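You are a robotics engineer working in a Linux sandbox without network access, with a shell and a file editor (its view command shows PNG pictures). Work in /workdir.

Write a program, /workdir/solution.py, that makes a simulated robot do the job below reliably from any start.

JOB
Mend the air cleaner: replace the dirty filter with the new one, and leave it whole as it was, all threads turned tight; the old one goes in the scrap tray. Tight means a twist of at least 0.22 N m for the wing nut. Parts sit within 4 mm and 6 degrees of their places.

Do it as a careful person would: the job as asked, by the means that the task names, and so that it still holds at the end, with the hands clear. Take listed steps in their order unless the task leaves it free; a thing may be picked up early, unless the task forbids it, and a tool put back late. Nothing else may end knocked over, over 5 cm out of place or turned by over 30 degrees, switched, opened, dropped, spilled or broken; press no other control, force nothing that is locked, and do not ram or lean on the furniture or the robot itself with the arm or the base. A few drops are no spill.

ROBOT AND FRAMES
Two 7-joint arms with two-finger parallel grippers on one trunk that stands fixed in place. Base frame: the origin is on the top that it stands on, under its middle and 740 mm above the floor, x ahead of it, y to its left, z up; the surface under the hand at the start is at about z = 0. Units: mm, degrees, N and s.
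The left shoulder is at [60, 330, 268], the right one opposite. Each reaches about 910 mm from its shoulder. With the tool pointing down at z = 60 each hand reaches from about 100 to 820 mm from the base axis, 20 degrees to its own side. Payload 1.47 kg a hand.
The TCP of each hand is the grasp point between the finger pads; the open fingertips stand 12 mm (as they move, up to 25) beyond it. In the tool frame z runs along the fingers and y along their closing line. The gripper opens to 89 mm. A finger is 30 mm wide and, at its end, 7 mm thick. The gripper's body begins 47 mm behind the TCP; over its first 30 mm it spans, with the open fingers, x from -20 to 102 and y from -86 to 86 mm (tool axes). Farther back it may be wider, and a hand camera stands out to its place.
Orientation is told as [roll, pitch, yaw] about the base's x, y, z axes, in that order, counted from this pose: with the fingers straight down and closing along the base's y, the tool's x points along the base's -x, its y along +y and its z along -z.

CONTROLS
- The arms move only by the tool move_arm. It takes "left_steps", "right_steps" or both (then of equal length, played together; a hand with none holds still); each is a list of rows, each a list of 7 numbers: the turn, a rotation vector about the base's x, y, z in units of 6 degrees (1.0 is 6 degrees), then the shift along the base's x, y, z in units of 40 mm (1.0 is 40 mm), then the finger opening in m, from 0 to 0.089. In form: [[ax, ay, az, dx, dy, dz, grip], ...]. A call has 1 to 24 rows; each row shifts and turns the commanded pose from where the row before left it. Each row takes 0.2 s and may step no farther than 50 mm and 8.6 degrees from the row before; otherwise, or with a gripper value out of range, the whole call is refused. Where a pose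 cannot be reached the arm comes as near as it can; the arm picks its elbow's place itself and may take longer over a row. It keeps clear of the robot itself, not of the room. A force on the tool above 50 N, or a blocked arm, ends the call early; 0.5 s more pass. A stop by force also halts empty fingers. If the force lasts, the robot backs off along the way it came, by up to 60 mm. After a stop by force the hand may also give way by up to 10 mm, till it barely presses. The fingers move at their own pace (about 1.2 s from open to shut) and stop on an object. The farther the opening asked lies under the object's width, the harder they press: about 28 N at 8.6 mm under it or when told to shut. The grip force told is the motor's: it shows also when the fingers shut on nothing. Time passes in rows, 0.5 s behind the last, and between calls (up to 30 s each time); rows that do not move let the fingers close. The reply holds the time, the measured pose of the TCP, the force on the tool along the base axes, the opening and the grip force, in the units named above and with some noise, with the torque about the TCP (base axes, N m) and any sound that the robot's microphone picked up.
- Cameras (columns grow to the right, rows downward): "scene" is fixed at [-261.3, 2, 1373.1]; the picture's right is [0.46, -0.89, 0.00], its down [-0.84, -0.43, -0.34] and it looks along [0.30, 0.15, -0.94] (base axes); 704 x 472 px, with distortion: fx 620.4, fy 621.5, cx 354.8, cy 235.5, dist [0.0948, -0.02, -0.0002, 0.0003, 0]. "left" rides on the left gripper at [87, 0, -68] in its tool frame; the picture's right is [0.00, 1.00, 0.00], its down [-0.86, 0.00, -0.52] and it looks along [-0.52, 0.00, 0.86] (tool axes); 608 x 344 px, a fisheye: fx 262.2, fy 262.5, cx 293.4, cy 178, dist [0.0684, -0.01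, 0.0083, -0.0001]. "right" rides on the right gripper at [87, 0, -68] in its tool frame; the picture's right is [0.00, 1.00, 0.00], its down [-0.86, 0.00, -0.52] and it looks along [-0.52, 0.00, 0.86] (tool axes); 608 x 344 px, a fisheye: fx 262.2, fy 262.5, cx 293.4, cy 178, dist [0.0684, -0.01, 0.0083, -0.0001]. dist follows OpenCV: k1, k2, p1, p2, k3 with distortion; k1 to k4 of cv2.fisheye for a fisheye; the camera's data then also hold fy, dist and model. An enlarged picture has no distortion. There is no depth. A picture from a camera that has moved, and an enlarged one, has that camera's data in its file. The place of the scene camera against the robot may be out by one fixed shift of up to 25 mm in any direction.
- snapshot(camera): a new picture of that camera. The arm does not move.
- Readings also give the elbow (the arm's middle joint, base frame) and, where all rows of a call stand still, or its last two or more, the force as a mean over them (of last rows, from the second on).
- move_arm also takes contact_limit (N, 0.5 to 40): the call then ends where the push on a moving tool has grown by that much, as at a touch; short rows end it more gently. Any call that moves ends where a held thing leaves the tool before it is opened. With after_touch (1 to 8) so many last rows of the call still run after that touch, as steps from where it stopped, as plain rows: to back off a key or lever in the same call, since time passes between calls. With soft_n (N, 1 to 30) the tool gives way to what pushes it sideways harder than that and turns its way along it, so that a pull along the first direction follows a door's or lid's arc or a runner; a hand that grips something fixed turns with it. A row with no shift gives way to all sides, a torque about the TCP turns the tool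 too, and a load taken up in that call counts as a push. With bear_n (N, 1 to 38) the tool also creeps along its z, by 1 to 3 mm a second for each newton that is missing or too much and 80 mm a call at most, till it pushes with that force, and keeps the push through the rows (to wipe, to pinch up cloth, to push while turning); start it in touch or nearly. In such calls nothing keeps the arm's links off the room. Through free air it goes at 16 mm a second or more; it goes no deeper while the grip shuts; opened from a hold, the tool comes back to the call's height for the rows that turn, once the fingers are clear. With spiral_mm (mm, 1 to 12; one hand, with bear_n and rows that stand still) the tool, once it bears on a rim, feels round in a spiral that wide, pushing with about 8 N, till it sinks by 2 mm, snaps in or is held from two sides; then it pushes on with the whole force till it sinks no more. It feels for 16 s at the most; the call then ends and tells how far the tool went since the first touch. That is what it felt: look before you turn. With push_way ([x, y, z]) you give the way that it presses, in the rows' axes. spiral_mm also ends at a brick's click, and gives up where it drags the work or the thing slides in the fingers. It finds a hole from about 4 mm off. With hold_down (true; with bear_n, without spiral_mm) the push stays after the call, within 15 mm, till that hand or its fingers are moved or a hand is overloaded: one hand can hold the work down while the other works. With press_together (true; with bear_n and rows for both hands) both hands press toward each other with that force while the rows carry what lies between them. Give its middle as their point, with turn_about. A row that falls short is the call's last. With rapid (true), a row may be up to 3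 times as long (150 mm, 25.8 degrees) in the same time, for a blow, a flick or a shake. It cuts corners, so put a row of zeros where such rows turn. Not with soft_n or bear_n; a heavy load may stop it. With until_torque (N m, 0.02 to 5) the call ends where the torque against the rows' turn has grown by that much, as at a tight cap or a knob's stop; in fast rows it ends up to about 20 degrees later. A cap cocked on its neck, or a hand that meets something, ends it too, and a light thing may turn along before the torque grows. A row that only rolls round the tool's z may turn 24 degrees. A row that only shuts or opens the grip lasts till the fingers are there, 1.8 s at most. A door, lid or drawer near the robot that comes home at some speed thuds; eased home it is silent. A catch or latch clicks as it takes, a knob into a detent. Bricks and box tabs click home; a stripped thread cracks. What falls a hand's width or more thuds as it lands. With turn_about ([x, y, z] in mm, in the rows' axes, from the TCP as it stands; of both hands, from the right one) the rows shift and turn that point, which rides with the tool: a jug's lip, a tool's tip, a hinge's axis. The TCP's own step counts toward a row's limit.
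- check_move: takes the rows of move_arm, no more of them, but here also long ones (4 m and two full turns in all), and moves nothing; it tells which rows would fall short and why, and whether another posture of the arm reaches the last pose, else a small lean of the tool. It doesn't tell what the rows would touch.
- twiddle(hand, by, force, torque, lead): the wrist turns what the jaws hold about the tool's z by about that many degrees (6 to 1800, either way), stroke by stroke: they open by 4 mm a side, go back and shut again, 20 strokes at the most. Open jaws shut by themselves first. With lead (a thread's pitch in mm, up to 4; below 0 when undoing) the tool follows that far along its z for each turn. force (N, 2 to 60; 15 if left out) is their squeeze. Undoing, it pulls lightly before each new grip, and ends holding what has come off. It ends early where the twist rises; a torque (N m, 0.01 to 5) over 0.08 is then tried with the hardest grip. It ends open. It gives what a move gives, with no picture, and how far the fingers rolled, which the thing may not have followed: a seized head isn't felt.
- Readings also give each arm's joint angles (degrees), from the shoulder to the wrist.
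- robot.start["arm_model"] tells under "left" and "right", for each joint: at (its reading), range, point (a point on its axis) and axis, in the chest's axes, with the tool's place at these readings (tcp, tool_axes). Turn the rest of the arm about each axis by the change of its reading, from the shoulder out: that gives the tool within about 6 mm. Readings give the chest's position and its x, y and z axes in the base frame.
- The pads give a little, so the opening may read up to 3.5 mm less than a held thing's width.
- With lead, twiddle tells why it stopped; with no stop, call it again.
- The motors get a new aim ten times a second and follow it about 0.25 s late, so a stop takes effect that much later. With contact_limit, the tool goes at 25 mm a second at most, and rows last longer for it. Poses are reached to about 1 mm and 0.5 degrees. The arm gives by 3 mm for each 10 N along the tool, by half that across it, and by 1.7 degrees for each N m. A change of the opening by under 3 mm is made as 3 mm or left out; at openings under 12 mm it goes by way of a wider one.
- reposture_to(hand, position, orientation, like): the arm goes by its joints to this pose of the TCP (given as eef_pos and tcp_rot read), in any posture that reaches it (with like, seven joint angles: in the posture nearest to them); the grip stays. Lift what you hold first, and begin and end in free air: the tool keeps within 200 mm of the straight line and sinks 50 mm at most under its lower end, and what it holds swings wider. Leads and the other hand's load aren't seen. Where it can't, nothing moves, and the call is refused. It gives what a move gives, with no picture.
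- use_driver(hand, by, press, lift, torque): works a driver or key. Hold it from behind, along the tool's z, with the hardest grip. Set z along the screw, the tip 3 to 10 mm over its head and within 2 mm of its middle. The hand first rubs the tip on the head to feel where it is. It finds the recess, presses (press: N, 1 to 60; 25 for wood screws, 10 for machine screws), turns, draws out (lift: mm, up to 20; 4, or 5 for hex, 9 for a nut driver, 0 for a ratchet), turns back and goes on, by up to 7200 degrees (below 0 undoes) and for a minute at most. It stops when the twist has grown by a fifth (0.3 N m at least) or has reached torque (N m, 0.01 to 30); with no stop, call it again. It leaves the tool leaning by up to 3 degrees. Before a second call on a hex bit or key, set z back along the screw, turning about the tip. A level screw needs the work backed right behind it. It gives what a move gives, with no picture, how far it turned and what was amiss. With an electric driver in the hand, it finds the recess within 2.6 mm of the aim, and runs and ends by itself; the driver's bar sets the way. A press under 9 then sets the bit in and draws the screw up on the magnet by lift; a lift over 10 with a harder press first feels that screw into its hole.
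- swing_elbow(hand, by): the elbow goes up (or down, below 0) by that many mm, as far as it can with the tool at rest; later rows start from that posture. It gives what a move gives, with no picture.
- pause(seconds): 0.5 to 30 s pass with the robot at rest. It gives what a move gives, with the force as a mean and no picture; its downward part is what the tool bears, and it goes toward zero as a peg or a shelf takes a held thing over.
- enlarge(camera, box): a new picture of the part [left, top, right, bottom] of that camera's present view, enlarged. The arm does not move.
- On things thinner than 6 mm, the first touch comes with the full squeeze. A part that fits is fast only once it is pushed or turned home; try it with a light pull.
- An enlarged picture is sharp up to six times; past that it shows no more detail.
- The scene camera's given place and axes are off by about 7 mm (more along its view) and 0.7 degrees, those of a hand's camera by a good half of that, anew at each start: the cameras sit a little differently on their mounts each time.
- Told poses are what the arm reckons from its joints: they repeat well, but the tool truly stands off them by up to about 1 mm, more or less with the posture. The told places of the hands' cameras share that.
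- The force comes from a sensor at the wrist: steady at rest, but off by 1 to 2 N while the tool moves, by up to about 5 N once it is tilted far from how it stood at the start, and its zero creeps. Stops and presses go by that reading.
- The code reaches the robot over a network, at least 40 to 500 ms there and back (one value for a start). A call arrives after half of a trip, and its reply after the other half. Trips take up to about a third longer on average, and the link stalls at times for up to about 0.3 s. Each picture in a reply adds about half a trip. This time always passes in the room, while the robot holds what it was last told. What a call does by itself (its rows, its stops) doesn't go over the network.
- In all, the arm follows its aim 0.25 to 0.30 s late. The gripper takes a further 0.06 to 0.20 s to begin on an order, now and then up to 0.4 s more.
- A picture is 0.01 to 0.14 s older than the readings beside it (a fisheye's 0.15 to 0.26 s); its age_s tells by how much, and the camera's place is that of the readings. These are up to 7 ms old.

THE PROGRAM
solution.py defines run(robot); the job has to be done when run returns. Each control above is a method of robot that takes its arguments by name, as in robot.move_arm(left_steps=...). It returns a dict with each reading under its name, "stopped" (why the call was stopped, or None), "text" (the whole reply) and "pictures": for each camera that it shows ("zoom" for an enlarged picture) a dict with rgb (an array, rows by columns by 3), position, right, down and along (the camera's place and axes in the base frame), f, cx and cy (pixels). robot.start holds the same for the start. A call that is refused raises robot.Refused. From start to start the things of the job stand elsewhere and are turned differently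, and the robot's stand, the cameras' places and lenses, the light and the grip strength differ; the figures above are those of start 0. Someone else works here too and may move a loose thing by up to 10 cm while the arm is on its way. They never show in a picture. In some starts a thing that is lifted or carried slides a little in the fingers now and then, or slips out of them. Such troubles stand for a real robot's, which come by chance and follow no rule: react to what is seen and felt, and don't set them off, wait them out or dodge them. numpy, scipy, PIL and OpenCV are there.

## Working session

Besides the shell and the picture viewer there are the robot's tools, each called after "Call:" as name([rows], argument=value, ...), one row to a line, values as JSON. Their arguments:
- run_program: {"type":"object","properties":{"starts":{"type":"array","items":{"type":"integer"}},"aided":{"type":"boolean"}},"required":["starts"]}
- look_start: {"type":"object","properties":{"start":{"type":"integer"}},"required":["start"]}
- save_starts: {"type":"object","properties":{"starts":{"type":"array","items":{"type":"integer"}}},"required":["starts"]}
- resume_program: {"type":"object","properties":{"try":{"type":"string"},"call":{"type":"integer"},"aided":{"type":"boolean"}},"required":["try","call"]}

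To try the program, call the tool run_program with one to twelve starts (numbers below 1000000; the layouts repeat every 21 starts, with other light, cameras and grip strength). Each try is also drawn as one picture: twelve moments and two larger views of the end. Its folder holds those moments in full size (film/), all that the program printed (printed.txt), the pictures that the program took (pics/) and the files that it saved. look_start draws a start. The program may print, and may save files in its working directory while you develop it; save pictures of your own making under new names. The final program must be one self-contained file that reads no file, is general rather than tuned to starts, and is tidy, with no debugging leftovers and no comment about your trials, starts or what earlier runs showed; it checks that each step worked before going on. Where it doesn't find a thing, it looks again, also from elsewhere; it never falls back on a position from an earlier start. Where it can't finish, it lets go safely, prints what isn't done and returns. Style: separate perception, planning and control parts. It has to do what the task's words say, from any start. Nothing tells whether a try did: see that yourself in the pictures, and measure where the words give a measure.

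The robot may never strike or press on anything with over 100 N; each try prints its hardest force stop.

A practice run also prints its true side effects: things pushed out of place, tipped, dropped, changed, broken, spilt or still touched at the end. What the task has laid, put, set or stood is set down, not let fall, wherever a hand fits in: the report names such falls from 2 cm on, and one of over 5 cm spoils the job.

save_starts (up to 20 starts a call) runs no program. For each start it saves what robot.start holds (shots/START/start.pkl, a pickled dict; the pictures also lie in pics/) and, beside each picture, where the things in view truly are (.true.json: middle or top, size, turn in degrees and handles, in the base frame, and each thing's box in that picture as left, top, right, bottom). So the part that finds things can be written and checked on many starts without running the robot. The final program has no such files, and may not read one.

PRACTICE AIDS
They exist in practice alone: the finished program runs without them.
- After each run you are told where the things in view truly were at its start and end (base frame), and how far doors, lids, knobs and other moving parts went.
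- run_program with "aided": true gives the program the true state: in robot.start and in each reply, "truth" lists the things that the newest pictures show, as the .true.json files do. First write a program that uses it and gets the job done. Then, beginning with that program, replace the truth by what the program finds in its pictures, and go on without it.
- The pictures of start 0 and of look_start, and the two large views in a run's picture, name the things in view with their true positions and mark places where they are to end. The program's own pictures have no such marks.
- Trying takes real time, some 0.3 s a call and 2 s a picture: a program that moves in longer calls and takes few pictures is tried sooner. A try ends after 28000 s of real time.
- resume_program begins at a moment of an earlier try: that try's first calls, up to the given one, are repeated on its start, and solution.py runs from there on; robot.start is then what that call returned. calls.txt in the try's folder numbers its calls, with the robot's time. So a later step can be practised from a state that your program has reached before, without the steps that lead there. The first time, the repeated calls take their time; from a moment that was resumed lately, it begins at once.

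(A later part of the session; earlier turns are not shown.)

```bash
cd /workdir && cat src/f_skills.py
```

```text
# ======================================================================================
# Control: finding, taking and setting down
# ======================================================================================

class Worker:
    """The skills of one hand among the things on the table."""

    TUCKED, SEARCH_HEIGHT, HIGH = 240.0, 230.0, 400.0

    def __init__(self, hand, layout, azimuths, rest_azimuth):
        self.hand, self.arm, self.layout, self.rest_azimuth = hand, hand.arm, layout, rest_azimuth
        self.lookouts = [self.arm.base + radius * toward(azimuth) for radius in (220, 390, 560)
                         for azimuth in np.arange(*azimuths, np.degrees(170 / radius))]

    def clear_of(self, pose, margin, headroom):
        """The pose at the height where hand and load pass over all that is within margin."""
        return pose.at_height(lowest_clear(pose, self.hand.body, self.layout.relief(margin)) + headroom)

    @property
    def headroom(self):
        """A load is carried low, but high enough that it may slide in the fingers."""
        return 40 if self.hand.load is None else 16 if self.hand.load.small else 30

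    def travel(self, goal):
        """Go to a pose by a route that passes over everything."""
        hand = self.hand
        route = plan_route(self.arm, self.layout, hand.aim, goal, hand.body, self.headroom)
        hand.cruise(route, step=40 if hand.load is None else 25)

    def stand_over(self, place, z, twist):
        """Go straight over a place, or as near to that as there is reach and room."""
        azimuth, farthest = heading(place - self.arm.base), np.clip(apart(place, self.arm.base), self.TUCKED, 680)
        goals = [self.arm.pose(azimuth, radius, z, twist) for radius in np.arange(farthest, self.TUCKED - 1, -15)]
        goal = min(goals, key=lambda pose: self.layout.crowding(pose.apply(self.hand.body)))
        with suppress(OutOfReach):
            self.travel(goal.at_height(max(z, self.clear_of(goal, 20, 30).p[2])))

    def swing_to(self, azimuth, twist):
        """Draw the hand in, high over everything, and swing it round its base."""
        now = self.arm.polar(self.hand.aim)
        clear = self.HIGH - 150 if PAN in self.layout.things else self.HIGH
        self.hand.move(self.hand.aim.at_height(max(now[Arm.Z], clear)))
        self.travel(self.arm.pose(now[Arm.AZIMUTH], self.TUCKED + 20, self.HIGH, np.clip(now[Arm.TWIST], -120, 120)))
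        self.travel(self.arm.pose(azimuth, self.TUCKED + 20, self.HIGH, twist))

    def withdraw(self):
        """Take the arm out of the other's way."""
        self.swing_to(self.rest_azimuth, 90)
        self.travel(self.arm.pose(self.rest_azimuth, 400, self.HIGH, 90))
        self.hand.straighten(slack=8)
        return True

    def plan_tool(self, poses, opening, twists=None, without=None):
        """The best of some tool poses, within a range of twists if one is given; None if none will do."""
        if twists is not None:
            poses = [pose for pose in poses if twists[0] <= self.arm.polar(pose)[Arm.TWIST] < twists[1]]
        return best_tool_pose(self.arm, self.layout, poses, bulk(opening), self.hand.aim, without) if poses else None

    def plan_grasp(self, part, grip, twists=None):
        """The tool pose for a grip on a part, or None if there is no room for it."""
        return self.plan_tool(grip.tools(part, self.layout.things[part]), grip.opening, twists, part)

    def look_down_at(self, shape, place, z):
        """Stand over a place with the camera on its most open side."""
        relief, azimuth = self.layout.relief(10, shape), heading(place - self.arm.base)
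        self.stand_over(place, z, min(range(-100, 101, 25), key=lambda twist: (
            relief(place + (shape.radius + 10) * toward(azimuth + twist)) + 0.05 * abs(twist - self.hand.twist))))

    def guesses(self, shape):
        """Where a thing may be: where it was, back on its seat, or what looks like it, the nearest first."""
        layout, spots = self.layout, self.lookouts
        if shape in layout.things:
            yield layout.things[shape]
        layout.lose(shape)
        if shape in layout.traces:
            trace = layout.traces[shape]
            if shape in SEAT and apart(trace, layout.seat(shape)) < 30:
                yield upright(layout.seat(shape))
                layout.things.pop(shape)
            spots = [trace, *sorted(spots, key=lambda spot: apart(spot, trace))]
        for spot in spots:
            self.look_down_at(shape, spot, self.SEARCH_HEIGHT)
            view = self.hand.look(spot * [1, 1, 0], 125 + shape.radius)
            for sighting in sweep(shape, view, spot, [layout.relief(2)] + [layout.relief(8)] * (not shape.small)):
                if sighting.quality > LIKELY:
                    yield sighting.pose
                    layout.things.pop(shape, None)

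    def examine_from_above(self, shape, guess, height):
        self.look_down_at(shape, guess.p, guess.p[2] + shape.height + height)
        view = self.hand.look(shape.middle(guess), shape.radius + 24)
        return examine(shape, guess, view), view

    def examine_for_grasp(self, part, guess, twists):
        tool = self.plan_grasp(part, PROPER_GRIP[part], twists)
        if tool is None or tool.tilt < 168:
            return self.examine_from_above(part, guess, 60 + part.radius)
        self.travel(tool.raised(35 + 0.6 * part.radius))
        self.hand.set_opening(PROPER_GRIP[part].opening)
        view = self.hand.look(part.middle(guess), part.radius + 24)
        return examine(part, guess, view), view

    def find(self, shape, twists=None, to_grip=True):
        """Measure how a thing lies; one that is to be gripped is seen with the hand turned for that."""
        things = self.layout.things
        for guess in self.guesses(shape):
            for _ in range(3):
                things[shape] = guess
                sighting, view = (self.examine_for_grasp(shape, guess, twists) if to_grip
                                  else self.examine_from_above(shape, guess, 170))
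                if sighting.quality < SURE:
                    break
                things[shape] = self.layout.rested(shape, sighting.pose, view)
                if np.linalg.norm(things[shape].p - guess.p) < 8 and abs(things[shape].tilt - guess.tilt) < 8:
                    return things[shape]
                guess = things[shape]
        raise Failure(f"the {shape.name} is nowhere to be seen")

    def calibrate(self, part, guess):
        """Look at a level part from several sides to correct the camera; gives its pose, or None."""
        views = []
        self.layout.things[part] = guess
        for above, twist in ((200, -80), (110, -80), (110, 10), (110, 100)):
            self.stand_over(guess.p, guess.p[2] + part.height + above, twist)
            views.append(self.hand.look(part.middle(guess), part.radius + 35))
        pose = self.hand.camera.calibrate(part, guess, views)
        if pose is None:
            self.layout.lose(part)
        else:
            self.layout.things[part] = pose
        return pose

    def grasp(self, part, grip, twists=None):
        """Shut the fingers on a part that has just been found."""
        hand, grasp = self.hand, self.plan_grasp(part, grip, twists)
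        if grasp is None:
            raise Setback(f"there is no room to grip the {part.name}")
        tallest = grasp.local(self.layout.things[part].apply(part.skin))[:, 2].min()
        ready = Pose(grasp.apply(UP * (tallest - 32)), grasp.r)
        if np.linalg.norm(turn_vector(ready.r @ hand.aim.r.T)) > 25:
            self.travel(ready)
        hand.set_opening(grip.opening)
        hand.move(ready, step=15)
        for _ in range(2):
            if not hand.feel(grasp, step=2.5, force=4):
                break
        if np.linalg.norm(hand.pose.p - grasp.p) > 2.5:
            raise Setback(f"the fingers met something on their way round the {part.name}")
        self.shut(part, grip)

    def shut(self, part, grip):
        self.hand.grip = grip
        self.hand.set_opening(0)
        if not grip.fits(self.hand.gap):
            self.release()
            raise Setback(f"the fingers did not shut on the {part.name} as they should")

    def lift(self, part):
        """Raise a gripped part until it is clear of what it sat on."""
        hand = self.hand
        hand.load, hand.hold = part, hand.pose.inverse() @ self.layout.things.pop(part)
        if hand.grip in ROUGH_GRIPS:
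            hand.hold = tool_down(hand.grip.height * UP, 0).inverse()
        clear = self.clear_of(hand.aim, 6, 10)
        for _ in range(3):
            if not hand.feel(clear, step=4, force=12):
                return
        raise Setback(f"the {part.name} does not come free")

    def check_hold(self):
        """Measure how the load sits in the fingers; gives its pose."""
        hand, part = self.hand, self.hand.load
        view = hand.look(part.middle(hand.load_pose), part.radius + 18)
        sighting = examine_held(part, hand.load_pose, view)
        if sighting.quality > LIKELY:
            hand.hold = hand.pose.inverse() @ sighting.pose
        return hand.load_pose

    def carry(self, place, twists=None):
        """Bring the load level over a place; gives the tool's pose for setting it there."""
        hand, part = self.hand, self.hand.load
        tool = self.plan_tool([standing(part, hand.hold, place, yaw) for yaw in range(0, 360, 10)],
                              hand.grip.opening, twists)
        if tool is None:
            raise Setback(f"there is no room to set down the {part.name}")
        self.travel(self.clear_of(tool, 36, self.headroom))
        for _ in range(2):
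            held = self.check_hold()
            tool = standing(part, hand.hold, place, held.yaw)
            hand.settle(self.clear_of(tool, 8, 4))
            if held.tilt < 4:
                break
        return tool

    def lower(self, tool):
        """Lower the load until it touches; gives how far that is above the tool's pose."""
        hand = self.hand
        for _ in range(4):
            before = hand.pose.p[2]
            if not hand.feel(hand.aim.at_height(tool.p[2] - 6)):
                raise Setback(f"the {hand.load.name} found nothing to rest on")
            if hand.pose.p[2] < tool.p[2] + 2 or hand.pose.p[2] > before - 1:
                break
        return hand.pose.p[2] - tool.p[2]

    def set_down(self, place):
        """Set the load on a place and let go.

        A load that stops too high has either slid in the fingers or caught on the stud.
        """
        hand, part = self.hand, self.hand.load
        tool = self.carry(place)
        if self.lower(tool) > 2.5:
            yaw = self.check_hold().yaw
            tool = standing(part, hand.hold, place, yaw)
        if hand.pose.p[2] > tool.p[2] + 2.5 and apart(place, self.layout.things[PAN].p) < 10:
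            hand.stand(6, bear_n=6, spiral_mm=4)
            hand.ease()
            self.lower(tool)
        if hand.pose.p[2] > tool.p[2] + 4:
            raise Setback(f"the {part.name} stopped short of its place")
        self.release()

    def lay_aside(self, place):
        """Put down a part that is not held squarely, so that the next grip on it is better."""
        hand = self.hand
        if hand.grip not in ROUGH_GRIPS:
            self.set_down(place)
            return
        twist = hand.twist - np.copysign(60, hand.twist)
        tool = self.arm.pose(heading(place - self.arm.base), apart(place, self.arm.base), hand.grip.height, twist)
        self.travel(tool.raised(20))
        self.lower(tool)
        self.release()

    def release(self):
        """Open the fingers and draw them back; a part that was stood down aslant will tip upright."""
        hand = self.hand
        if hand.load is not None:
            self.layout.things[hand.load] = upright(hand.load_pose.p, hand.load_pose.yaw)
        hand.let_go()
        hand.move(Pose(hand.aim.apply(-35 * UP), hand.aim.r), step=15)

    def recover(self):
        """After a setback, note what the fingers hold and get up into free air."""
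        hand, part = self.hand, self.hand.load
        hand.load, height = None, hand.aim.p[2] + 20
        hand.stand()
        if part is not None and hand.gap > 4:
            hand.load = part
        elif part is not None:
            self.layout.traces[part], height = hand.load_pose.p, max(height, self.SEARCH_HEIGHT)
        elif hand.opening == 0:
            hand.let_go()
        hand.follow([hand.aim.at_height(height)], step=15)
        if height >= self.SEARCH_HEIGHT:
            hand.straighten(slack=15)
        else:
            hand.raise_elbow()
```

```bash
cd /workdir && cat src/g_job.py; cat dev/hooks.py; cat dev/x2.py; cat dev/dt.sh dev/ds.sh dev/js.sh dev/vs.sh dev/lg.sh dev/ed.py
```

```text
# ======================================================================================
# Control: the job
# ======================================================================================

class Job:
    """The steps of the filter change, each checked before the next begins."""

    TRIES, MOST_BUMPS = 16, 3
    THREAD_PITCH = 1.0
    STROKE = (-80.0, 100.0)  # twists of the hand between which the nut is turned
    TIGHT = 0.45             # N m, well above the 0.22 that the nut must take

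    def __init__(self, robot):
        link = Link(robot)
        left, right = Hand(link, "left"), Hand(link, "right")
        self.layout = Layout([left.arm.base, right.arm.base, link.readings["chest position"]])
        self.left = Worker(left, self.layout, (-50, 100), rest_azimuth=140)
        self.right = Worker(right, self.layout, (-5, 90), rest_azimuth=5)
        self.parking, self.failed_grips = None, 0

    def steps(self):
        """Each step's name, the hand that does it and an attempt that tells whether it is done."""
        left, right = self.left, self.right
        return [("draw the left hand back", left, left.withdraw),
                ("find the things", right, self.survey),
                ("take off the wing nut", right, lambda: self.park(NUT)),
                ("take off the washer", right, lambda: self.park(WASHER)),
                ("take off the lid", right, lambda: self.park(LID)),
                ("put the dirty filter in the scrap tray", right, self.scrap_filter),
                ("make room for the left hand", right, right.withdraw),
                ("find the new filter", left, self.find_new_filter),
                ("put the new filter in", left, lambda: self.seat(left, NEW_FILTER, 5)),
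                ("take the left hand away", left, left.withdraw),
                ("see that the new filter is seated", right, lambda: self.seat(right, NEW_FILTER)),
                ("put the lid back", right, lambda: self.seat(right, LID)),
                ("put the washer back", right, lambda: self.seat(right, WASHER)),
                ("screw the wing nut tight", right, self.fit_nut),
                ("see that the air cleaner is whole", right, self.inspect),
                ("take the right hand away", right, right.withdraw)]

    def persist(self, worker, attempt):
        """Repeat an attempt until it reports success."""
        trouble, bumps = None, 0
        for _ in range(self.TRIES):
            try:
                if trouble:
                    worker.recover()
                trouble = None
                if attempt():
                    return
            except Setback as setback:
                trouble, bumps = str(setback), bumps + isinstance(setback, Bump)
                if bumps >= self.MOST_BUMPS:
                    break
                print(f"  {trouble}; trying again")
        raise Failure(trouble or "a part would not stay as it was put")

    # ---- finding the things

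    def survey(self):
        """Look round from high up, and from further places as long as something is missing."""
        right, views = self.right, []
        for lookout in ((50, 426), (20, 400), (70, 380)):
            right.hand.move(right.hand.aim.at_height(Worker.HIGH))
            for twist in (130, 40, -50, -135):
                right.travel(right.arm.pose(*lookout, Worker.HIGH, twist))
                views.append(right.hand.look())
            right.hand.camera.learn_table_colour(views)
            if self.find_cleaner(views) and self.find_surroundings(views):
                return True
        if not self.parking or TRAY not in self.layout.things:
            raise Failure("the air cleaner, the scrap tray or room for the parts was not seen")
        return True

    def find_cleaner(self, views):
        """The lid tells where the whole cleaner stands, and serves to correct the camera."""
        things = self.layout.things
        for sighting in [] if PAN in things else survey_for(LID, views, SEAT[LID], 5)[:2]:
            if self.right.calibrate(LID, sighting.pose.at_height(SEAT[LID])):
                things[PAN] = things[LID].at_height(0)
                things.update({part: upright(self.layout.seat(part)) for part in (DIRTY_FILTER, WASHER, NUT)})
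                break
        return PAN in things

    def find_surroundings(self, views):
        """Note the other things and the bare table, and choose where the parts are to wait."""
        layout = self.layout
        for view in views:
            layout.note_bare(view)
        for shape, step, yaws in ((NEW_FILTER, 5, [0]), (TRAY, 9, range(0, 90, 6)), (LEAFLET, 13, range(-40, 41, 5))):
            for sighting in [] if shape in layout.things else survey_for(shape, views, 0, step, yaws)[:1]:
                layout.things[shape] = sighting.pose
        self.parking = choose_parking(self.right.arm, layout, layout.things[PAN].p, (LID, NUT, WASHER))
        return self.parking and TRAY in layout.things and LEAFLET in layout.things

    def find_new_filter(self):
        """Find the new filter with the left camera, and correct that camera on it."""
        left = self.left
        left.swing_to(45, 90)
        left.hand.camera.learn_table_colour([left.hand.look()])
        return left.calibrate(NEW_FILTER, upright(left.find(NEW_FILTER).p).at_height(0))

    # ---- moving the parts

    def take(self, worker, part):
        """Pick up a part that has just been found; a small one roughly, where the proper grip will not do."""
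        on_stud, grips = self.layout.on_stud(self.layout.things[part]), [PROPER_GRIP[part]]
        if part.small and not on_stud:
            grips = grips + ROUGH_GRIPS if self.failed_grips % 3 < 2 else ROUGH_GRIPS
        self.failed_grips += 1
        if part is NUT and on_stud:
            self.unscrew()
        else:
            worker.grasp(part, next((grip for grip in grips if worker.plan_grasp(part, grip)), grips[0]))
        worker.lift(part)
        self.failed_grips = 0

    def bring(self, worker, part, place, slack):
        """Tell whether a part stands level within slack mm of a place; if not, put it there."""
        if worker.hand.load is None:
            pose = worker.find(part)
            if apart(pose.p, place) < slack and abs(pose.p[2] - place[2]) < 2.5 and pose.tilt < 4:
                return True
            self.take(worker, part)
        if part.small and not worker.hand.holds_squarely:
            worker.lay_aside(self.parking[LID])
        else:
            worker.set_down(place)
        return False

    def park(self, part):
        return self.bring(self.right, part, self.parking[part], 40)

    def seat(self, worker, part, slack=2.5):
        return self.bring(worker, part, self.layout.seat(part), slack)

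    def scrap_filter(self):
        """If the filter could not be set down, it goes back so that the tray can be looked at afresh."""
        right = self.right
        if right.hand.load is not None:
            right.set_down(self.layout.seat(DIRTY_FILTER))
        return self.bring(right, DIRTY_FILTER, right.find(TRAY, to_grip=False).at_height(TRAY_FLOOR).p, 25)

    def inspect(self):
        """Lid and nut lie level at their heights only if everything under them is in place."""
        for part, slack in ((LID, 2.5), (NUT, 3.5)):
            pose = self.right.find(part, to_grip=part is NUT)
            if np.linalg.norm(pose.p - self.layout.seat(part)) > slack or pose.tilt > 4:
                raise Setback(f"the {part.name} does not sit as it should")
        return True

    # ---- the wing nut

    def grip_on_stud(self, grip, twists):
        """Take the nut that has just been found on the stud; gives its pose in the tool's frame."""
        things, hand = self.layout.things, self.right.hand
        things[NUT] = upright(things[PAN].p + max(things[NUT].p[2], SEAT[NUT]) * UP, things[NUT].yaw)
        self.right.grasp(NUT, grip, twists)
        hand.ease()
        return hand.pose.inverse() @ things[NUT]

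    def regrip(self, half_turn):
        """Open, turn back by half a turn and take the wing tips again, following the thread's rise."""
        hand = self.right.hand
        hand.let_go()
        hand.roll(-half_turn)
        upright_again = 0.5 * turn_vector(turn_between(hand.pose.axis, -UP))
        hand.play([np.r_[UP * self.THREAD_PITCH * half_turn / 360, upright_again]])
        self.right.shut(NUT, NUT_TIPS)

    def thread_holds(self):
        """Pull lightly at the gripped nut."""
        hand = self.right.hand
        pull = np.r_[UP * (2.4 + hand.GIVE[2] * hand.push()[2]), 0, 0, 0]
        hand.play([pull])
        holds = hand.push()[2] < -1.5
        hand.play([-pull])
        return holds

    def unscrew(self):
        """Undo the nut that has just been found on the stud, and keep it in the fingers."""
        right, hand, (low, high) = self.right, self.right.hand, self.STROKE
        if self.layout.things[NUT].p[2] < SEAT[NUT] + 3:
            self.grip_on_stud(NUT_FLATS, (-115, 65))
            hand.roll(80, rate=6)
            right.release()
            right.find(NUT, twists=self.STROKE)
        hold = self.grip_on_stud(NUT_TIPS, self.STROKE)
        for _ in range(40):
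            hand.roll(high - hand.twist, rate=18)
            self.layout.things[NUT] = hand.pose @ hold
            if not NUT_TIPS.fits(hand.gap):
                raise Setback("the fingers slipped off the wings")
            if not self.thread_holds():
                return
            self.regrip(high - low)
        raise Setback("the wing nut does not come off")

    def start_thread(self):
        """Press the gripped nut lightly on the stud and turn it until the thread has taken."""
        hand, (low, high) = self.right.hand, self.STROKE
        for _ in range(5):
            if self.thread_holds():
                return
            if hand.twist < low + 20:
                self.regrip(low - high)
            hand.stand(6, bear_n=5, soft_n=1)
            hand.roll(low - hand.twist, rate=15, bear_n=5, soft_n=1)
            hand.ease()
        raise Setback("the thread does not take")

    def spin_down(self, hold):
        """Run the gripped nut down until it meets the washer, and let go."""
        hand, (low, high) = self.right.hand, self.STROKE
        for _ in range(40):
            if hand.twist < low + 20:
                self.regrip(low - high)
                hand.ease()
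            met = hand.roll(low - hand.twist, rate=15, until_torque=0.12)
            self.layout.things[NUT] = hand.pose @ hold
            if met or not NUT_TIPS.fits(hand.gap):
                break
        self.right.release()

    def tighten(self):
        """Turn the nut by its flats; tells whether it then withstands the torque of a tight nut."""
        hand = self.right.hand
        self.grip_on_stud(NUT_FLATS, (-30, 150))
        for _ in range(30):
            if hand.roll(-18, rate=1.5, until_torque=self.TIGHT):
                hand.roll(-1)
            hand.stand()
            torque = hand.reading("wrist_torque")[2]
            if torque >= self.TIGHT or hand.twist < -130:
                break
        hand.roll(4)
        self.right.release()
        print(f"  the wing nut takes {torque:.2f} N m")
        return torque >= self.TIGHT

    def put_nut_on(self):
        """Start the nut on the stud; one that is not held squarely is stood on the table for a new grip."""
        right, hand, high = self.right, self.right.hand, self.STROKE[1]
        if hand.holds_squarely:
            tool = right.carry(self.layout.seat(NUT), twists=(high - 10, high + 1))
        if not hand.holds_squarely:
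            right.lay_aside(self.parking[LID])
            return
        right.lower(tool)
        hold, self.layout.things[NUT] = hand.hold, hand.load_pose
        self.start_thread()
        self.layout.things[NUT] = hand.pose @ hold
        right.release()

    def fit_nut(self):
        """Take the nut one stage on, from the table to the stud or from there to tight; tells if it is tight."""
        right = self.right
        if right.hand.load is None and self.layout.on_stud(right.find(NUT)):
            hold = self.grip_on_stud(NUT_TIPS, self.STROKE)
            self.start_thread()
            self.spin_down(hold)
            return self.layout.on_stud(right.find(NUT)) and self.tighten()
        if right.hand.load is None:
            self.take(right, NUT)
        self.put_nut_on()
        return False

    # ---- giving up

    def let_go_safely(self):
        """Set down whatever is still held where it is, and raise the hands."""
        for worker in (self.left, self.right):
            hand = worker.hand
            with suppress(Setback):
                if hand.load is not None:
                    hand.feel(hand.aim.at_height(15), step=3)
            with suppress(Setback):
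                if hand.opening == 0:
                    worker.release()
                hand.move(hand.aim.at_height(max(hand.aim.p[2], Worker.SEARCH_HEIGHT)), step=15)


def run(robot):
    job = Job(robot)
    steps = job.steps()
    for number, (name, worker, attempt) in enumerate(steps):
        try:
            job.persist(worker, attempt)
        except Exception as reason:  # whatever ends the job, the hands must let go safely
            job.let_go_safely()
            print(f"Stopped: {reason}. Not done: " + "; ".join(step[0] for step in steps[number:]) + ".")
            return
        print(f"Done: {name}.")


# ---------------- development hooks (not part of the final program)
import time as _time, functools as _ft
np.set_printoptions(precision=1,suppress=True,linewidth=200)
_Q=[]; _N=[0]; _TRUTH={}
import builtins as _b
def print(*a):
    s=' '.join(map(str,a))
    with open('log.txt','a') as f: f.write(s+'\n')
    if s.startswith('Stopped') : _b.print(s[:110])
_TN={'new filter':'new filter','dirty filter':'dirty filter','lid':'air cleaner lid','washer':'sealing washer','wing nut':'wing nut','scrap tray':'scrap tray','leaflet':'air cleaner leaflet'}
_call=Link.call
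def _logged(self,control,**a):
    _N[0]+=1
    r=_call(self,control,**a)
    t=r.get('truth')
    if t is not None:
        _TRUTH.clear(); _TRUTH.update({x['name']:x for x in (t['things'] if isinstance(t,dict) else t)})
    if control in('move_arm','reposture_to','swing_elbow'):
        h=a.get('hand') or ('left' if 'left_steps' in a else 'right')
        extra=' | '.join(l for l in r['text'].split('\n') if l and not l.startswith(('left_','right_','chest','clock','right joints')))
        extra=extra.split('| ',1)[1] if '| ' in extra else '' if 'joints allow' in extra else extra
        opts={k:v for k,v in a.items() if k in('contact_limit','bear_n','spiral_mm','until_torque')}
        print(f"      #{_N[0]} {h[0]} {'REPOS' if control[0]=='r' else 'SWING' if control[0]=='s' else len(a[h+'_steps'])} {opts or ''} p{r[h+'_eef_pos']} r{r[h+'_tcp_rot']} F{r[h+'_contact_force']} T{r[h+'_wrist_torque'][2]} g{r[h+'_finger_gap']} q{np.round(r[h+'_joint angles']).astype(int).tolist()} E{np.round(r[h+'_elbow']).astype(int).tolist()} {'' if control[0]=='s' and not r['stopped'] else extra[:200]} {'STOP='+repr(r['stopped']) if r['stopped'] else ''}")
    return r
Link.call=_logged
_play=Hand.play
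def _play2(self,steps,**o):
    r=_play(self,steps,**o); print('      #   aim-pose',(self.aim.p-self.pose.p).round(1).tolist()); return r
Hand.play=_play2
def _tr(shape):
    t=_TRUTH.get(_TN.get(shape.name))
    return '' if t is None else f"  TRUE {t['centre']} z{t.get('foot_top_z')} tilt {t.get('tilt')} yaw {t.get('yaw')}"
def _d(s): return f'{s.pose.p.round(2)} tilt {s.pose.tilt:.1f} yaw {heading(s.pose.r[:,0]):.0f} q {s.quality:.2f}'
def _wrapv(name):
    f=globals()[name]
    def g(shape,*a,**k):
        t=_time.process_time(); _Q.append(name); s=f(shape,*a,**k); _Q.pop()
        if 'survey_for' in _Q: return s
        txt=_d(s) if isinstance(s,Sighting) else ' / '.join(_d(x) for x in (s[:2] if name=='sweep' else s[:1]+[y for y in s if apart(y.pose.p,s[0].pose.p)>20][:1]))
        print(f'   @{_N[0]} {name} {shape.name}: {txt} ({_time.process_time()-t:.1f}s){_tr(shape)}'); return s
    globals()[name]=g
for _n in('examine','examine_held','sweep','survey_for'): _wrapv(_n)
_cal=Camera.calibrate
def _cal2(self,shape,guess,views):
    _Q.append('survey_for'); p=_cal(self,shape,guess,views); _Q.pop(); print('   calib',None if p is None else p.p.round(2).tolist(),self.correction.p,turn_vector(self.correction.r).round(2).tolist(),'colour',self.table_colour.round(2).tolist(),[(fit(shape,p,v,LEVEL).pose.p-p.p).round(1).tolist() for v in views] if p else ''); return p
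Camera.calibrate=_cal2
_cp=choose_parking
def choose_parking(*a):
    r=_cp(*a); print('   far corner',a[1].far_corner,'parking',r and {k.name:v[:2].tolist() for k,v in r.items()}); return r


# ---- drop test: drop PART at random moments of its carry, again and again
import os
def _droptest(robot,part,n,seed):
    job=Job(robot); rng=np.random.default_rng(seed+int(abs(robot.start['right_eef_pos'][0])*10)+int(robot.start['pictures']['scene']['rgb'].sum())%9973)
    armed=[None]; count=[0]; tr=Worker.travel
    def travel(self,goal):
        hand=self.hand
        if hand.load is not None and armed[0] is not None and hand.load is part and hand.holds_squarely and apart(goal.p,hand.aim.p)>100:
            share,armed[0]=armed[0],None
            poses=plan_route(self.arm,self.layout,hand.aim,goal,hand.body,16)
            k=max(int(share*len(poses)),1); hand.move(*poses[:k],step=25); count[0]+=1
            lp=hand.load_pose; hand.opening=hand.grip.gap+7; load,hand.load=hand.load,None
            hand.stand(1); hand.follow([hand.aim.raised(45)]); hand.set_opening(0); hand.load=load
            print(f'DROP {count[0]} {part.name} from {lp.p}'); _first[0]=True
            raise Setback('(injected)')
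        tr(self,goal)
    Worker.travel=travel
    _first=[False]; lk=Hand.look
    def look(self,*a):
        v=lk(self,*a)
        if _first[0]: _first[0]=False; t=_TRUTH.get(_TN[part.name]); print('LANDED',t and (t['centre'],t['tilt'],t['yaw'],t['foot_top_z']))
        return v
    Hand.look=look
    right,left=job.right,job.left
    try:
        for name,worker,attempt in job.steps():
            key={NUT:'take off the wing nut',WASHER:'take off the washer',LID:'take off the lid',DIRTY_FILTER:'put the dirty filter in the scrap tray',NEW_FILTER:'put the new filter in'}[part]
            if name!=key: job.persist(worker,attempt); continue
            if part is NEW_FILTER: home=job.layout.things[part].at_height(0).p
            job.persist(worker,attempt)
            for i in range(n):
                if part is NUT:
                    def there():
                        if right.hand.load is None:
                            if job.layout.on_stud(right.find(NUT)): return True
                            job.take(right,NUT)
                        job.put_nut_on(); return False
                else: there=lambda: job.seat(worker,part,5)
                back=attempt if part is not NEW_FILTER else lambda: job.bring(left,part,home,20)
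                for a in ((there,back) if part is not NEW_FILTER else (back,there)):
                    armed[0]=rng.uniform(.03,.97); job.persist(worker,a); print('RECOVERED')
            break
    except (Failure,Setback) as e: job.let_go_safely(); print('Stopped, because',e)
    _b.print('drops',count[0])
#!/bin/bash
# dt.sh PART n seed
cd /workdir; (cat dev/x2.py; echo "def run(robot): _droptest(robot,$1,$2,$3)") > dev/x3.py; dev/mk.sh dev dev/x3.py
#!/bin/bash
# ds.sh RUN : summary of a drop test
cd /workdir; for d in runs/$1_*; do s=$(basename $d); echo "== $s"; dev/lg.sh $s "DROP|LANDED|RECOVERED|trying again|Stopped" 0 0 120 | grep -v '^--' | grep -v -E "injected|DROP|RECOVERED" | sed 's/; trying again//' | uniq -c | sed -E 's/^ +1 //; s/^ +//' | tr '\n' ';' | sed 's/LANDED/\nL/g; s/\.0//g'; echo; done
#!/bin/bash
# js.sh RUN : summary of normal jobs
cd /workdir; for d in runs/$1_*; do echo "$(basename $d): $(grep -c '^Done' $d/log.txt) steps; $(grep -E 'trying again|takes|Stopped|out of reach' $d/log.txt | sed -E 's/; trying again//; s/^ +//; s/^#([0-9]+).*out of reach.*/reach#\1/' | uniq -c | sed -E 's/^ +1 //; s/^ +//' | tr '\n' ';')"; done
#!/bin/bash
# vs.sh RUN_START from to : vision lines and events between call numbers
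awk -v a=$2 -v b=$3 '{ if (match($0,/[@#][0-9]+ /)) n=substr($0,RSTART+1,RLENGTH-2)+0; if (n>=a && n<=b) print }' /workdir/runs/$1/log.txt | grep -v aim-pose | grep -E "@|DROP|LANDED|trying|RECOV|contact_limit|stopped" | sed -E 's/ T[-0-9.]+//; s/ q\[[^]]*\] E\[[^]]*\]//; s/\([0-9.]+s\)//; s/  +/ /g; s/contact_limit/cl/; s/examine/ex/; s/wing nut/nut/; s/\.0\b//g' | cut -c1-${4:-190}
#!/bin/bash
# lg.sh RUN_START pattern before after
grep -v "aim-pose" /workdir/runs/$1/log.txt | grep -B${3:-0} -A${4:-0} -E "$2" | sed -E 's/ q\[[^]]*\]//; s/\([0-9.]+s\)//; s/  +/ /g; s/the commanded pose is now the measured one//; s/contact_limit/cl/; s/examine/ex/' | cut -c1-${5:-200}
def sub(f,a,b,cnt=1):
    s=open(f).read(); assert a in s,(f,a); open(f,'w').write(s.replace(a,b) if cnt==0 else s.replace(a,b,cnt))
def between(f,a,b,new):
    s=open(f).read(); i=s.index(a); j=s.index(b,i) if b else len(s); open(f,'w').write(s[:i]+new+s[j:])
G,S,V,P,C,K,J=['/workdir/src/'+n+'.py' for n in 'a_geometry b_shapes c_vision d_planning e_control f_skills g_job'.split()]; H='/workdir/dev/hooks.py'
```

```bash
cd /workdir && dev/ds.sh 039 | cut -c1-900; ls runs/039_start5 runs/039_start6; dev/vs.sh 039_start5 215 260
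```

```text
== 039_start0

L ([191, 168, 81], 50, 140, [57, 105]);
L ([252, 176, 80], 0, 170, [68, 92]);
L ([223, 203, 75], 90, 167, [68, 82]);
L ([238, 176, 80], 0, -177, [68, 92]);2  the wing nut left the fingers;
L ([195, 174, 80], 0, -130, [68, 92]);
L ([316, 159, 7], 113, 155, [-5, 18]);
L ([214, 175, 80], 0, -149, [68, 92]);the wing nut left the fingers;
== 039_start1

L ([157, 170, 113], 0, -89, [101, 125]);the fingers slipped off the wings;
L ([234, 162, 75], 90, 47, [68, 82]);
L ([299, 169, 12], 0, -108, [0, 24]);
L ([157, 170, 113], 0, 90, [101, 125]);the fingers slipped off the wings;
L ([243, 174, 80], 0, 75, [68, 92]);
L ([81, 167, 75], 90, -86, [68, 82]);
L ([212, 173, 80], 0, 78, [68, 92]);
L ([212, 174, 80], 0, 82, [68, 92]);
== 039_start10

L ([215, 175, 80], 0, 23, [68, 92]);
L ([258, 179, 12], 0, 110, [0, 24]);15  the right hand did not get where it was sent;Stopped, because the right hand did not get where it was sent;
== 039_start11

L ([200, 141, 80], 0, 86, [68, 92]);
L ([259, 118, 12], 0, -71, [0, 24]);
L ([374, -234, 12], 0, 2, [0, 24]);
L ([375, -258, 12], 0, 21, [0, 24]);
L ([371, -256, 12], 0, 23, [0, 24]);
L ([375, -250, 12], 0, 20, [0, 24]);
L ([370, -213, 12], 0, 25, [0, 24]);
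L ([376, -259, 12], 0, 21, [0, 24]);
== 039_start13

L ([368, -132, 12], 0, 44, [0, 24]);the wing nut left the fingers;
L ([336, -23, 12], 0, 60, [0, 24]);2  the right hand was stopped on its way;Stopped, because the right hand was stopped on its way;
== 039_start15

L ([311, 170, 12], 0, 71, [0, 24]);
L ([309, 171, 12], 0, -108, [0, 24]);
L ([206, 177, 80], 0, -96, [68, 92]);
L ([311, 167, 7], 90, -81, [0, 14]);
L ([199, 170, 75], 90, -51, [68, 82]);
L ([283, 174, 12], 0, 75, [0, 24]);
L ([275, 175, 12], 0, 89, [0, 24]);
L ([205, 166, 75], 113, -84, [63, 86]);
== 039_start17

L ([270, 173, 12], 0, 73, [0, 24]);
L ([214, 174, 80], 0, -98, [68, 92]);
L ([214, 175, 80], 0, -103, [68, 92]);
L ([157, 170, 113], 0, -91, [101, 125]);
L ([213, 174, 80], 0, -104, [68, 92]);
L ([242, 174, 80], 0, -101, [68, 92]);
L ([243, 174, 80], 0, 76, [68, 92]);
L ([242, 174, 80], 0, -103, [68, 92]);
== 039_start19

L ([278, 176, 12], 0, 108, [0, 24]);
L ([278, 173, 12], 0, -35, [0, 24]);
L ([287, 29, 7], 90, 43, [0, 14]);
L ([231, 177, 80], 0, -100, [68, 92]);
L ([227, 169, 75], 90, 147, [68, 82]);
L ([157, 170, 113], 0, -90, [101, 125]);
L ([293, 173, 12], 0, 90, [0, 24]);
L ([310, 170, 12], 0, -88, [0, 24]);
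== 039_start4

L ([301, 171, 12], 0, 72, [0, 24]);
L ([157, 170, 113], 0, 91, [101, 125]);the fingers slipped off the wings;
L ([270, 175, 12], 0, -107, [0, 24]);the fingers did not shut on the wing nut as they should;
L ([157, 170, 113], 0, -90, [101, 125]);the fingers slipped off the wings;
L ([300, 170, 12], 0, -107, [0, 24]);
L ([213, 175, 80], 0, -97, [68, 92]);
L ([298, 170, 12], 0, -107, [0, 24]);
L ([204, 169, 75], 90, -85, [68, 82]);
== 039_start5

L ([570, -320, 12], 0, 12, [0, 24]);2  the right hand was stopped on its way;Stopped, because the right hand was stopped on its way;
== 039_start6

L ([204, 176, 80], 0, 29, [68, 92]);
L ([196, 175, 80], 0, 46, [68, 92]);
L ([279, 174, 12], 0, -46, [0, 24]);
L ([286, 174, 12], 0, 127, [0, 24]);
L ([398, -253, 12], 0, -139, [0, 24]);
L ([209, 169, 75], 90, 101, [68, 82]);
L ([261, 184, 7], 90, 79, [0, 14]);2  the right hand was stopped on its way;Stopped, because the right hand was stopped on its way;
== 039_start8
the wing nut does not come free;the wing nut left the fingers;
L ([206, 176, 80], 0, 85, [68, 92]);
L ([205, 175, 80], 0, 83, [68, 92]);
L ([234, 177, 80], 0, -2, [68, 92]);
L ([283, 174, 12], 0, 79, [0, 24]);
L ([201, 160, 75], 90, -51, [68, 82]);
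L ([206, 175, 80], 0, 85, [68, 92]);
L ([310, 170, 12], 0, 71, [0, 24]);
L ([284, 166, 7], 90, 114, [0, 14]);
runs/039_start5:
calls.txt
film
film.png
log.txt
pics
printed.txt
solution.py

runs/039_start6:
calls.txt
film
film.png
log.txt
pics
printed.txt
solution.py
 @216 ex nut: [ 570.4 -320.9 0.7] tilt 0 yaw -169 q 0.78 TRUE [570, -320, 12] z[0, 24] tilt 0 yaw 10
 #218 r 12 {'cl': 4} p[570.5, -321.5, 26] r[0, -0.2, -79.2] F[-0.2, -0.1, 0.3] g57.6 
 #220 r 3 {'cl': 12} p[569.6, -321.5, 35] r[-0.1, -0.2, -79.2] F[-0.2, -0.2, 0] g45.6 
DROP 1 nut from [ 570.2 -321.4 15.7]
 (injected); trying again
LANDED ([570, -320, 12], 0, 12, [0, 24])
 @229 sweep nut: [ 569.3 -320.4 -0.2] tilt 2.3 yaw 11 q 0.77 TRUE [570, -320, 12] z[0, 24] tilt 0 yaw 12
 @233 ex nut: [ 560.5 -335.6 -14.9] tilt 0 yaw 31 q 0.04 TRUE [606, -247, 12] z[0, 24] tilt 0 yaw 5
 @236 sweep nut: [ 641.1 -248.1 11.2] tilt 111.6 yaw -28 q 0.36 / [ 653. -402.8 11.3] tilt 113.2 yaw -125 q 0.35 TRUE [606, -247, 12] z[0, 24] tilt 0 yaw 5
 #239 r 8 p[553.8, -324.1, 186.4] r[3.1, 5.1, -153.9] F[-1.2, 1.1, -0.1] g57.9 stopped in row 2 (right hand): the force on the tool passed its limit at 66 N (the readings are from after the 
 the right hand was stopped on its way; trying again
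 #242 r 6 p[556.7, -299.2, 194.4] r[2.9, 10.1, -171.2] F[-0.9, -0.6, 0.4] g57.9 stopped in row 6 (right hand): the force on the tool passed its limit at 50 N (the readings are from after the
 the right hand was stopped on its way; trying again
 #245 r 6 p[566, -276.5, 202.1] r[-2.4, 14.7, 164.2] F[-0.6, 0.2, -0.3] g57.9 stopped in row 6 (right hand): the force on the tool passed its limit at 50 N (the readings are from after the s
Stopped, because the right hand was stopped on its way
```

```bash
cd /workdir && ls runs/039_start5/pics | tail -12; dev/lg.sh 039_start5 "DROP 1" 2 30 230; grep -E "far corner" runs/039_start*/log.txt | cut -c1-200
```

```text
242_zoom.json
242_zoom.png
248_zoom.json
248_zoom.png
251_zoom.json
251_zoom.png
265_zoom.json
265_zoom.png
270_zoom.json
270_zoom.png
273_zoom.json
273_zoom.png
 #223 r 2 p[570.3, -321.7, 86.6] r[0.0, -0.2, -79.2] F[-0.1, -0.3, 0.1] T0.0 g52.5 E[202, -310, 529] 
 #224 r 1 p[570.2, -321.8, 86.5] r[0.0, -0.2, -79.2] F[-0.1, 0.0, 0.0] T0.0 g0.0 E[202, -310, 529] 
DROP 1 wing nut from [ 570.2 -321.4 15.7]
 (injected); trying again
 #225 r 3 p[570.2, -321.8, 86.5] r[0.0, -0.2, -79.2] F[0.0, -0.1, 0.1] T0.0 g0.0 E[202, -310, 529] 
 #226 r 10 p[569.8, -322.0, 229.6] r[0.0, -0.2, -79.2] F[-0.1, 0.0, 0.0] T0.0 g0.0 E[151, -321, 551] 
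 #227 r 3 p[525.4, -321.9, 229.1] r[0.1, -0.2, -78.7] F[-0.1, -0.3, 0.3] T0.01 g0.0 E[108, -330, 562] 
LANDED ([570.0, -320.0, 12.0], 0, 12.0, [0.0, 24.0])
 @229 sweep wing nut: [ 569.3 -320.4 -0.2] tilt 2.3 yaw 11 q 0.77 TRUE [570.0, -320.0, 12.0] z[0.0, 24.0] tilt 0 yaw 12.0
 #230 r 6 p[570.1, -320.8, 76.5] r[-2.4, 0.0, -79.0] F[0.4, 0.0, 0.2] T0.02 g0.0 E[213, -305, 522] 
 #231 r 1 p[569.9, -320.6, 76.6] r[-2.4, 0.0, -79.0] F[-0.2, -0.2, 0.3] T0.01 g57.9 E[213, -305, 522] 
 @233 ex wing nut: [ 560.5 -335.6 -14.9] tilt 0.0 yaw 31 q 0.04 TRUE [606.0, -247.0, 12.0] z[0.0, 24.0] tilt 0 yaw 5.0
 #234 r 6 p[527.6, -371.2, 230.6] r[0.3, -0.1, -85.1] F[0.0, 0.0, 0.6] T0.0 g57.9 E[111, -335, 561] 
 @236 sweep wing nut: [ 641.1 -248.1 11.2] tilt 111.6 yaw -28 q 0.36 / [ 653. -402.8 11.3] tilt 113.2 yaw -125 q 0.35 TRUE [606.0, -247.0, 12.0] z[0.0, 24.0] tilt 0 yaw 5.0
 #237 r 6 p[545.5, -357.5, 207.7] r[-0.1, -0.2, -118.8] F[-0.2, -0.1, 0.4] T0.01 g57.9 E[135, -328, 556] 
 #238 r 7 p[556.9, -329.2, 183.4] r[2.9, 4.8, -153.4] F[-32.7, 10.2, 7.4] T2.22 g57.9 E[133, -324, 557] 
 #239 r 8 p[553.8, -324.1, 186.4] r[3.1, 5.1, -153.9] F[-1.2, 1.1, -0.1] T-0.02 g57.9 E[128, -325, 558] stopped in row 2 (right hand): the force on the tool passed its limit at 66 N (the readings are from after the stop);  STOP='s
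 the right hand was stopped on its way; trying again
 #240 r 3 p[552.8, -326.3, 185.4] r[1.8, 3.4, -155.2] F[-0.1, -0.2, 0.4] T0.01 g57.9 E[134, -324, 556] stops so far: 1, the hardest at 66 N 
 #241 r 2 p[552.7, -326.5, 205.3] r[1.8, 3.4, -155.2] F[-0.2, 0.1, 0.0] T0.0 g57.9 E[127, -326, 558] stops so far: 1, the hardest at 66 N 
 #242 r 6 p[556.7, -299.2, 194.4] r[2.9, 10.1, -171.2] F[-0.9, -0.6, 0.4] T0.01 g57.9 E[115, -325, 561] stopped in row 6 (right hand): the force on the tool passed its limit at 50 N (the readings are from after the stop);  STOP='s
 the right hand was stopped on its way; trying again
 #243 r 3 p[556.8, -298.7, 194.8] r[2.3, 9.2, -171.7] F[-0.2, 0.1, 0.4] T0.01 g57.9 E[118, -324, 560] stops so far: 2, the hardest at 66 N 
 #244 r 2 p[556.2, -299.3, 215.1] r[2.3, 9.2, -171.7] F[-0.3, 0.0, 0.3] T0.01 g57.9 E[110, -327, 561] stops so far: 2, the hardest at 66 N 
 #245 r 6 p[566.0, -276.5, 202.1] r[-2.4, 14.7, 164.2] F[-0.6, 0.2, -0.3] T-0.01 g57.9 E[111, -324, 561] stopped in row 6 (right hand): the force on the tool passed its limit at 50 N (the readings are from after the stop);  STOP='
 #246 r 2 p[565.7, -276.7, 230.9] r[-2.6, 13.5, 163.9] F[-0.3, 0.2, 0.2] T-0.01 g57.9 E[103, -327, 562] stops so far: 3, the hardest at 66 N 
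Stopped, because the right hand was stopped on its way
runs/039_start0/log.txt:   far corner [620. 720.] parking {'lid': [470.0, -250.0], 'wing nut': [310.0, 170.0], 'washer': [310.0, 70.0]}
runs/039_start1/log.txt:   far corner [620. 720.] parking {'lid': [450.0, -260.0], 'wing nut': [300.0, 170.0], 'washer': [300.0, 60.0]}
runs/039_start10/log.txt:   far corner [630. 730.] parking {'lid': [470.0, -250.0], 'wing nut': [310.0, 170.0], 'washer': [300.0, 60.0]}
runs/039_start11/log.txt:   far corner [620. 720.] parking {'lid': [480.0, -100.0], 'wing nut': [380.0, -260.0], 'washer': [300.0, 190.0]}
runs/039_start13/log.txt:   far corner [620. 720.] parking {'lid': [480.0, -120.0], 'wing nut': [370.0, -270.0], 'washer': [460.0, -290.0]}
runs/039_start15/log.txt:   far corner [620. 720.] parking {'lid': [480.0, -230.0], 'wing nut': [310.0, 170.0], 'washer': [300.0, 60.0]}
runs/039_start17/log.txt:   far corner [620. 730.] parking {'lid': [410.0, -290.0], 'wing nut': [300.0, 170.0], 'washer': [300.0, 60.0]}
runs/039_start19/log.txt:   far corner [620. 730.] parking {'lid': [420.0, -280.0], 'wing nut': [310.0, 170.0], 'washer': [300.0, 60.0]}
runs/039_start4/log.txt:   far corner [620. 720.] parking {'lid': [390.0, -300.0], 'wing nut': [300.0, 170.0], 'washer': [300.0, 60.0]}
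runs/039_start5/log.txt:   far corner [620. 720.] parking {'lid': [390.0, -300.0], 'wing nut': [570.0, -320.0], 'washer': [300.0, 60.0]}
runs/039_start6/log.txt:   far corner [620. 720.] parking {'lid': [470.0, -260.0], 'wing nut': [310.0, 170.0], 'washer': [300.0, 60.0]}
runs/039_start8/log.txt:   far corner [620. 720.] parking {'lid': [480.0, -110.0], 'wing nut': [310.0, 170.0], 'washer': [300.0, 60.0]}
```

```bash
cd /workdir && python3 dev/m.py runs/039_start5 242 248 251 c=3 w=520; cat dev/t.py | head -60
```

```text
runs/039_start5 3
# dev helpers on top of the sources
import glob,json,time,pickle,os,sys
for f in sorted(glob.glob('/workdir/src/*.py')): exec(compile(open(f).read(),f,'exec'))
np.set_printoptions(precision=2,suppress=True,linewidth=200)
MOUNT0=Pose([-2.28,-1.12,5.47],turn([-.26,-.23,.26]).T)
CAMTOOL=Pose([87,0,-68.],np.column_stack([[0,1.,0],[-.8557,0,-.5175],[-.5175,0,.8557]]))
def loadpic(path):
    c=json.load(open(path+'.json')); c['rgb']=cv2.imread(path+'.png')[:,:,::-1].copy(); return c
def runpic(run,n): return loadpic(glob.glob(f'/workdir/runs/{run}_*/pics/{n:03d}_*.png')[0][:-4])
def mkview(p,cam,gap=88.7):
    v=View(p,cam,None,gap); v.tool=v.told@CAMTOOL.inverse(); v.rgb=p['rgb']; return v
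def draw(v,*pairs,text=''):
    im=np.clip(v.rgb[:,:,::-1]*(140/np.percentile(v.rgb,70)),0,255).astype(np.uint8).copy()
    for shape,pose in pairs:
        pts,_=v.visible_edges(shape,pose)
        for u,w in v.project(pose.apply(pts[::2])):
            if abs(u)<3000 and abs(w)<3000: cv2.circle(im,(int(round(u*8)),int(round(w*8))),7,(0,255,0),-1,cv2.LINE_AA,3)
    cv2.putText(im,text,(4,22),0,.8,(0,255,255),2); return im
def sheet(ims,cols=4,w=400,name='v'):
    ims=[cv2.resize(i,(w,int(i.shape[0]*w/i.shape[1])),interpolation=cv2.INTER_AREA) for i in ims]; rows=[]
    for i in range(0,len(ims),cols):
        r=ims[i:i+cols]; H=max(x.shape[0] for x in r)
        rows.append(np.hstack([np.pad(x,((0,H-x.shape[0]),(0,0),(0,0))) for x in r]+[np.zeros((H,w,3),np.uint8)]*(cols-len(r))))
    cv2.imwrite(f'/workdir/dev/{name}.png',np.vstack(rows))
def newcam(corr=None,col=(.2,.35)):
    c=Camera(loadpic('/workdir/shots/0/pics/000_right'),tool_down([385.7,69.9,328],-.1)); c.correction=corr or c.correction; c.table_colour=np.array(col); return c
def desc(s): return f'{s.pose.p.round(2)} tilt {s.pose.tilt:.1f} yaw {heading(s.pose.r[:,0]):.1f} q {s.quality:.2f}'
```

View /workdir/dev/v.png

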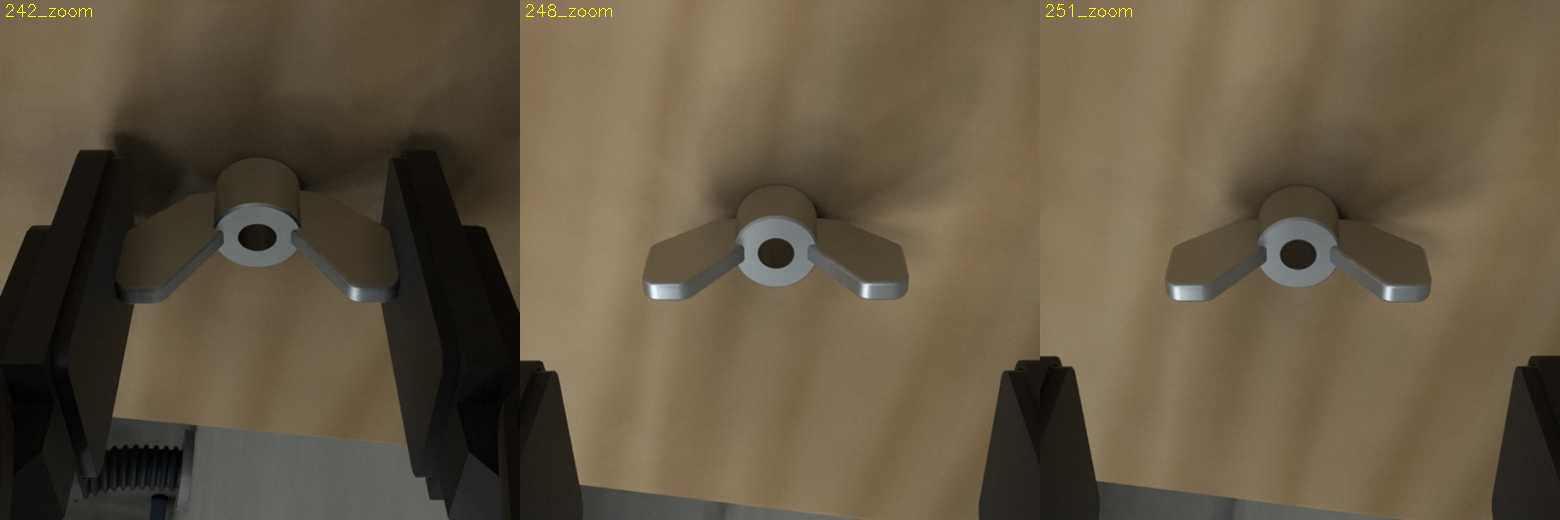

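```bash
cd /workdir && python3 dev/m.py runs/039_start5 265 270 273 c=3 w=520
```

```text
runs/039_start5 3
```

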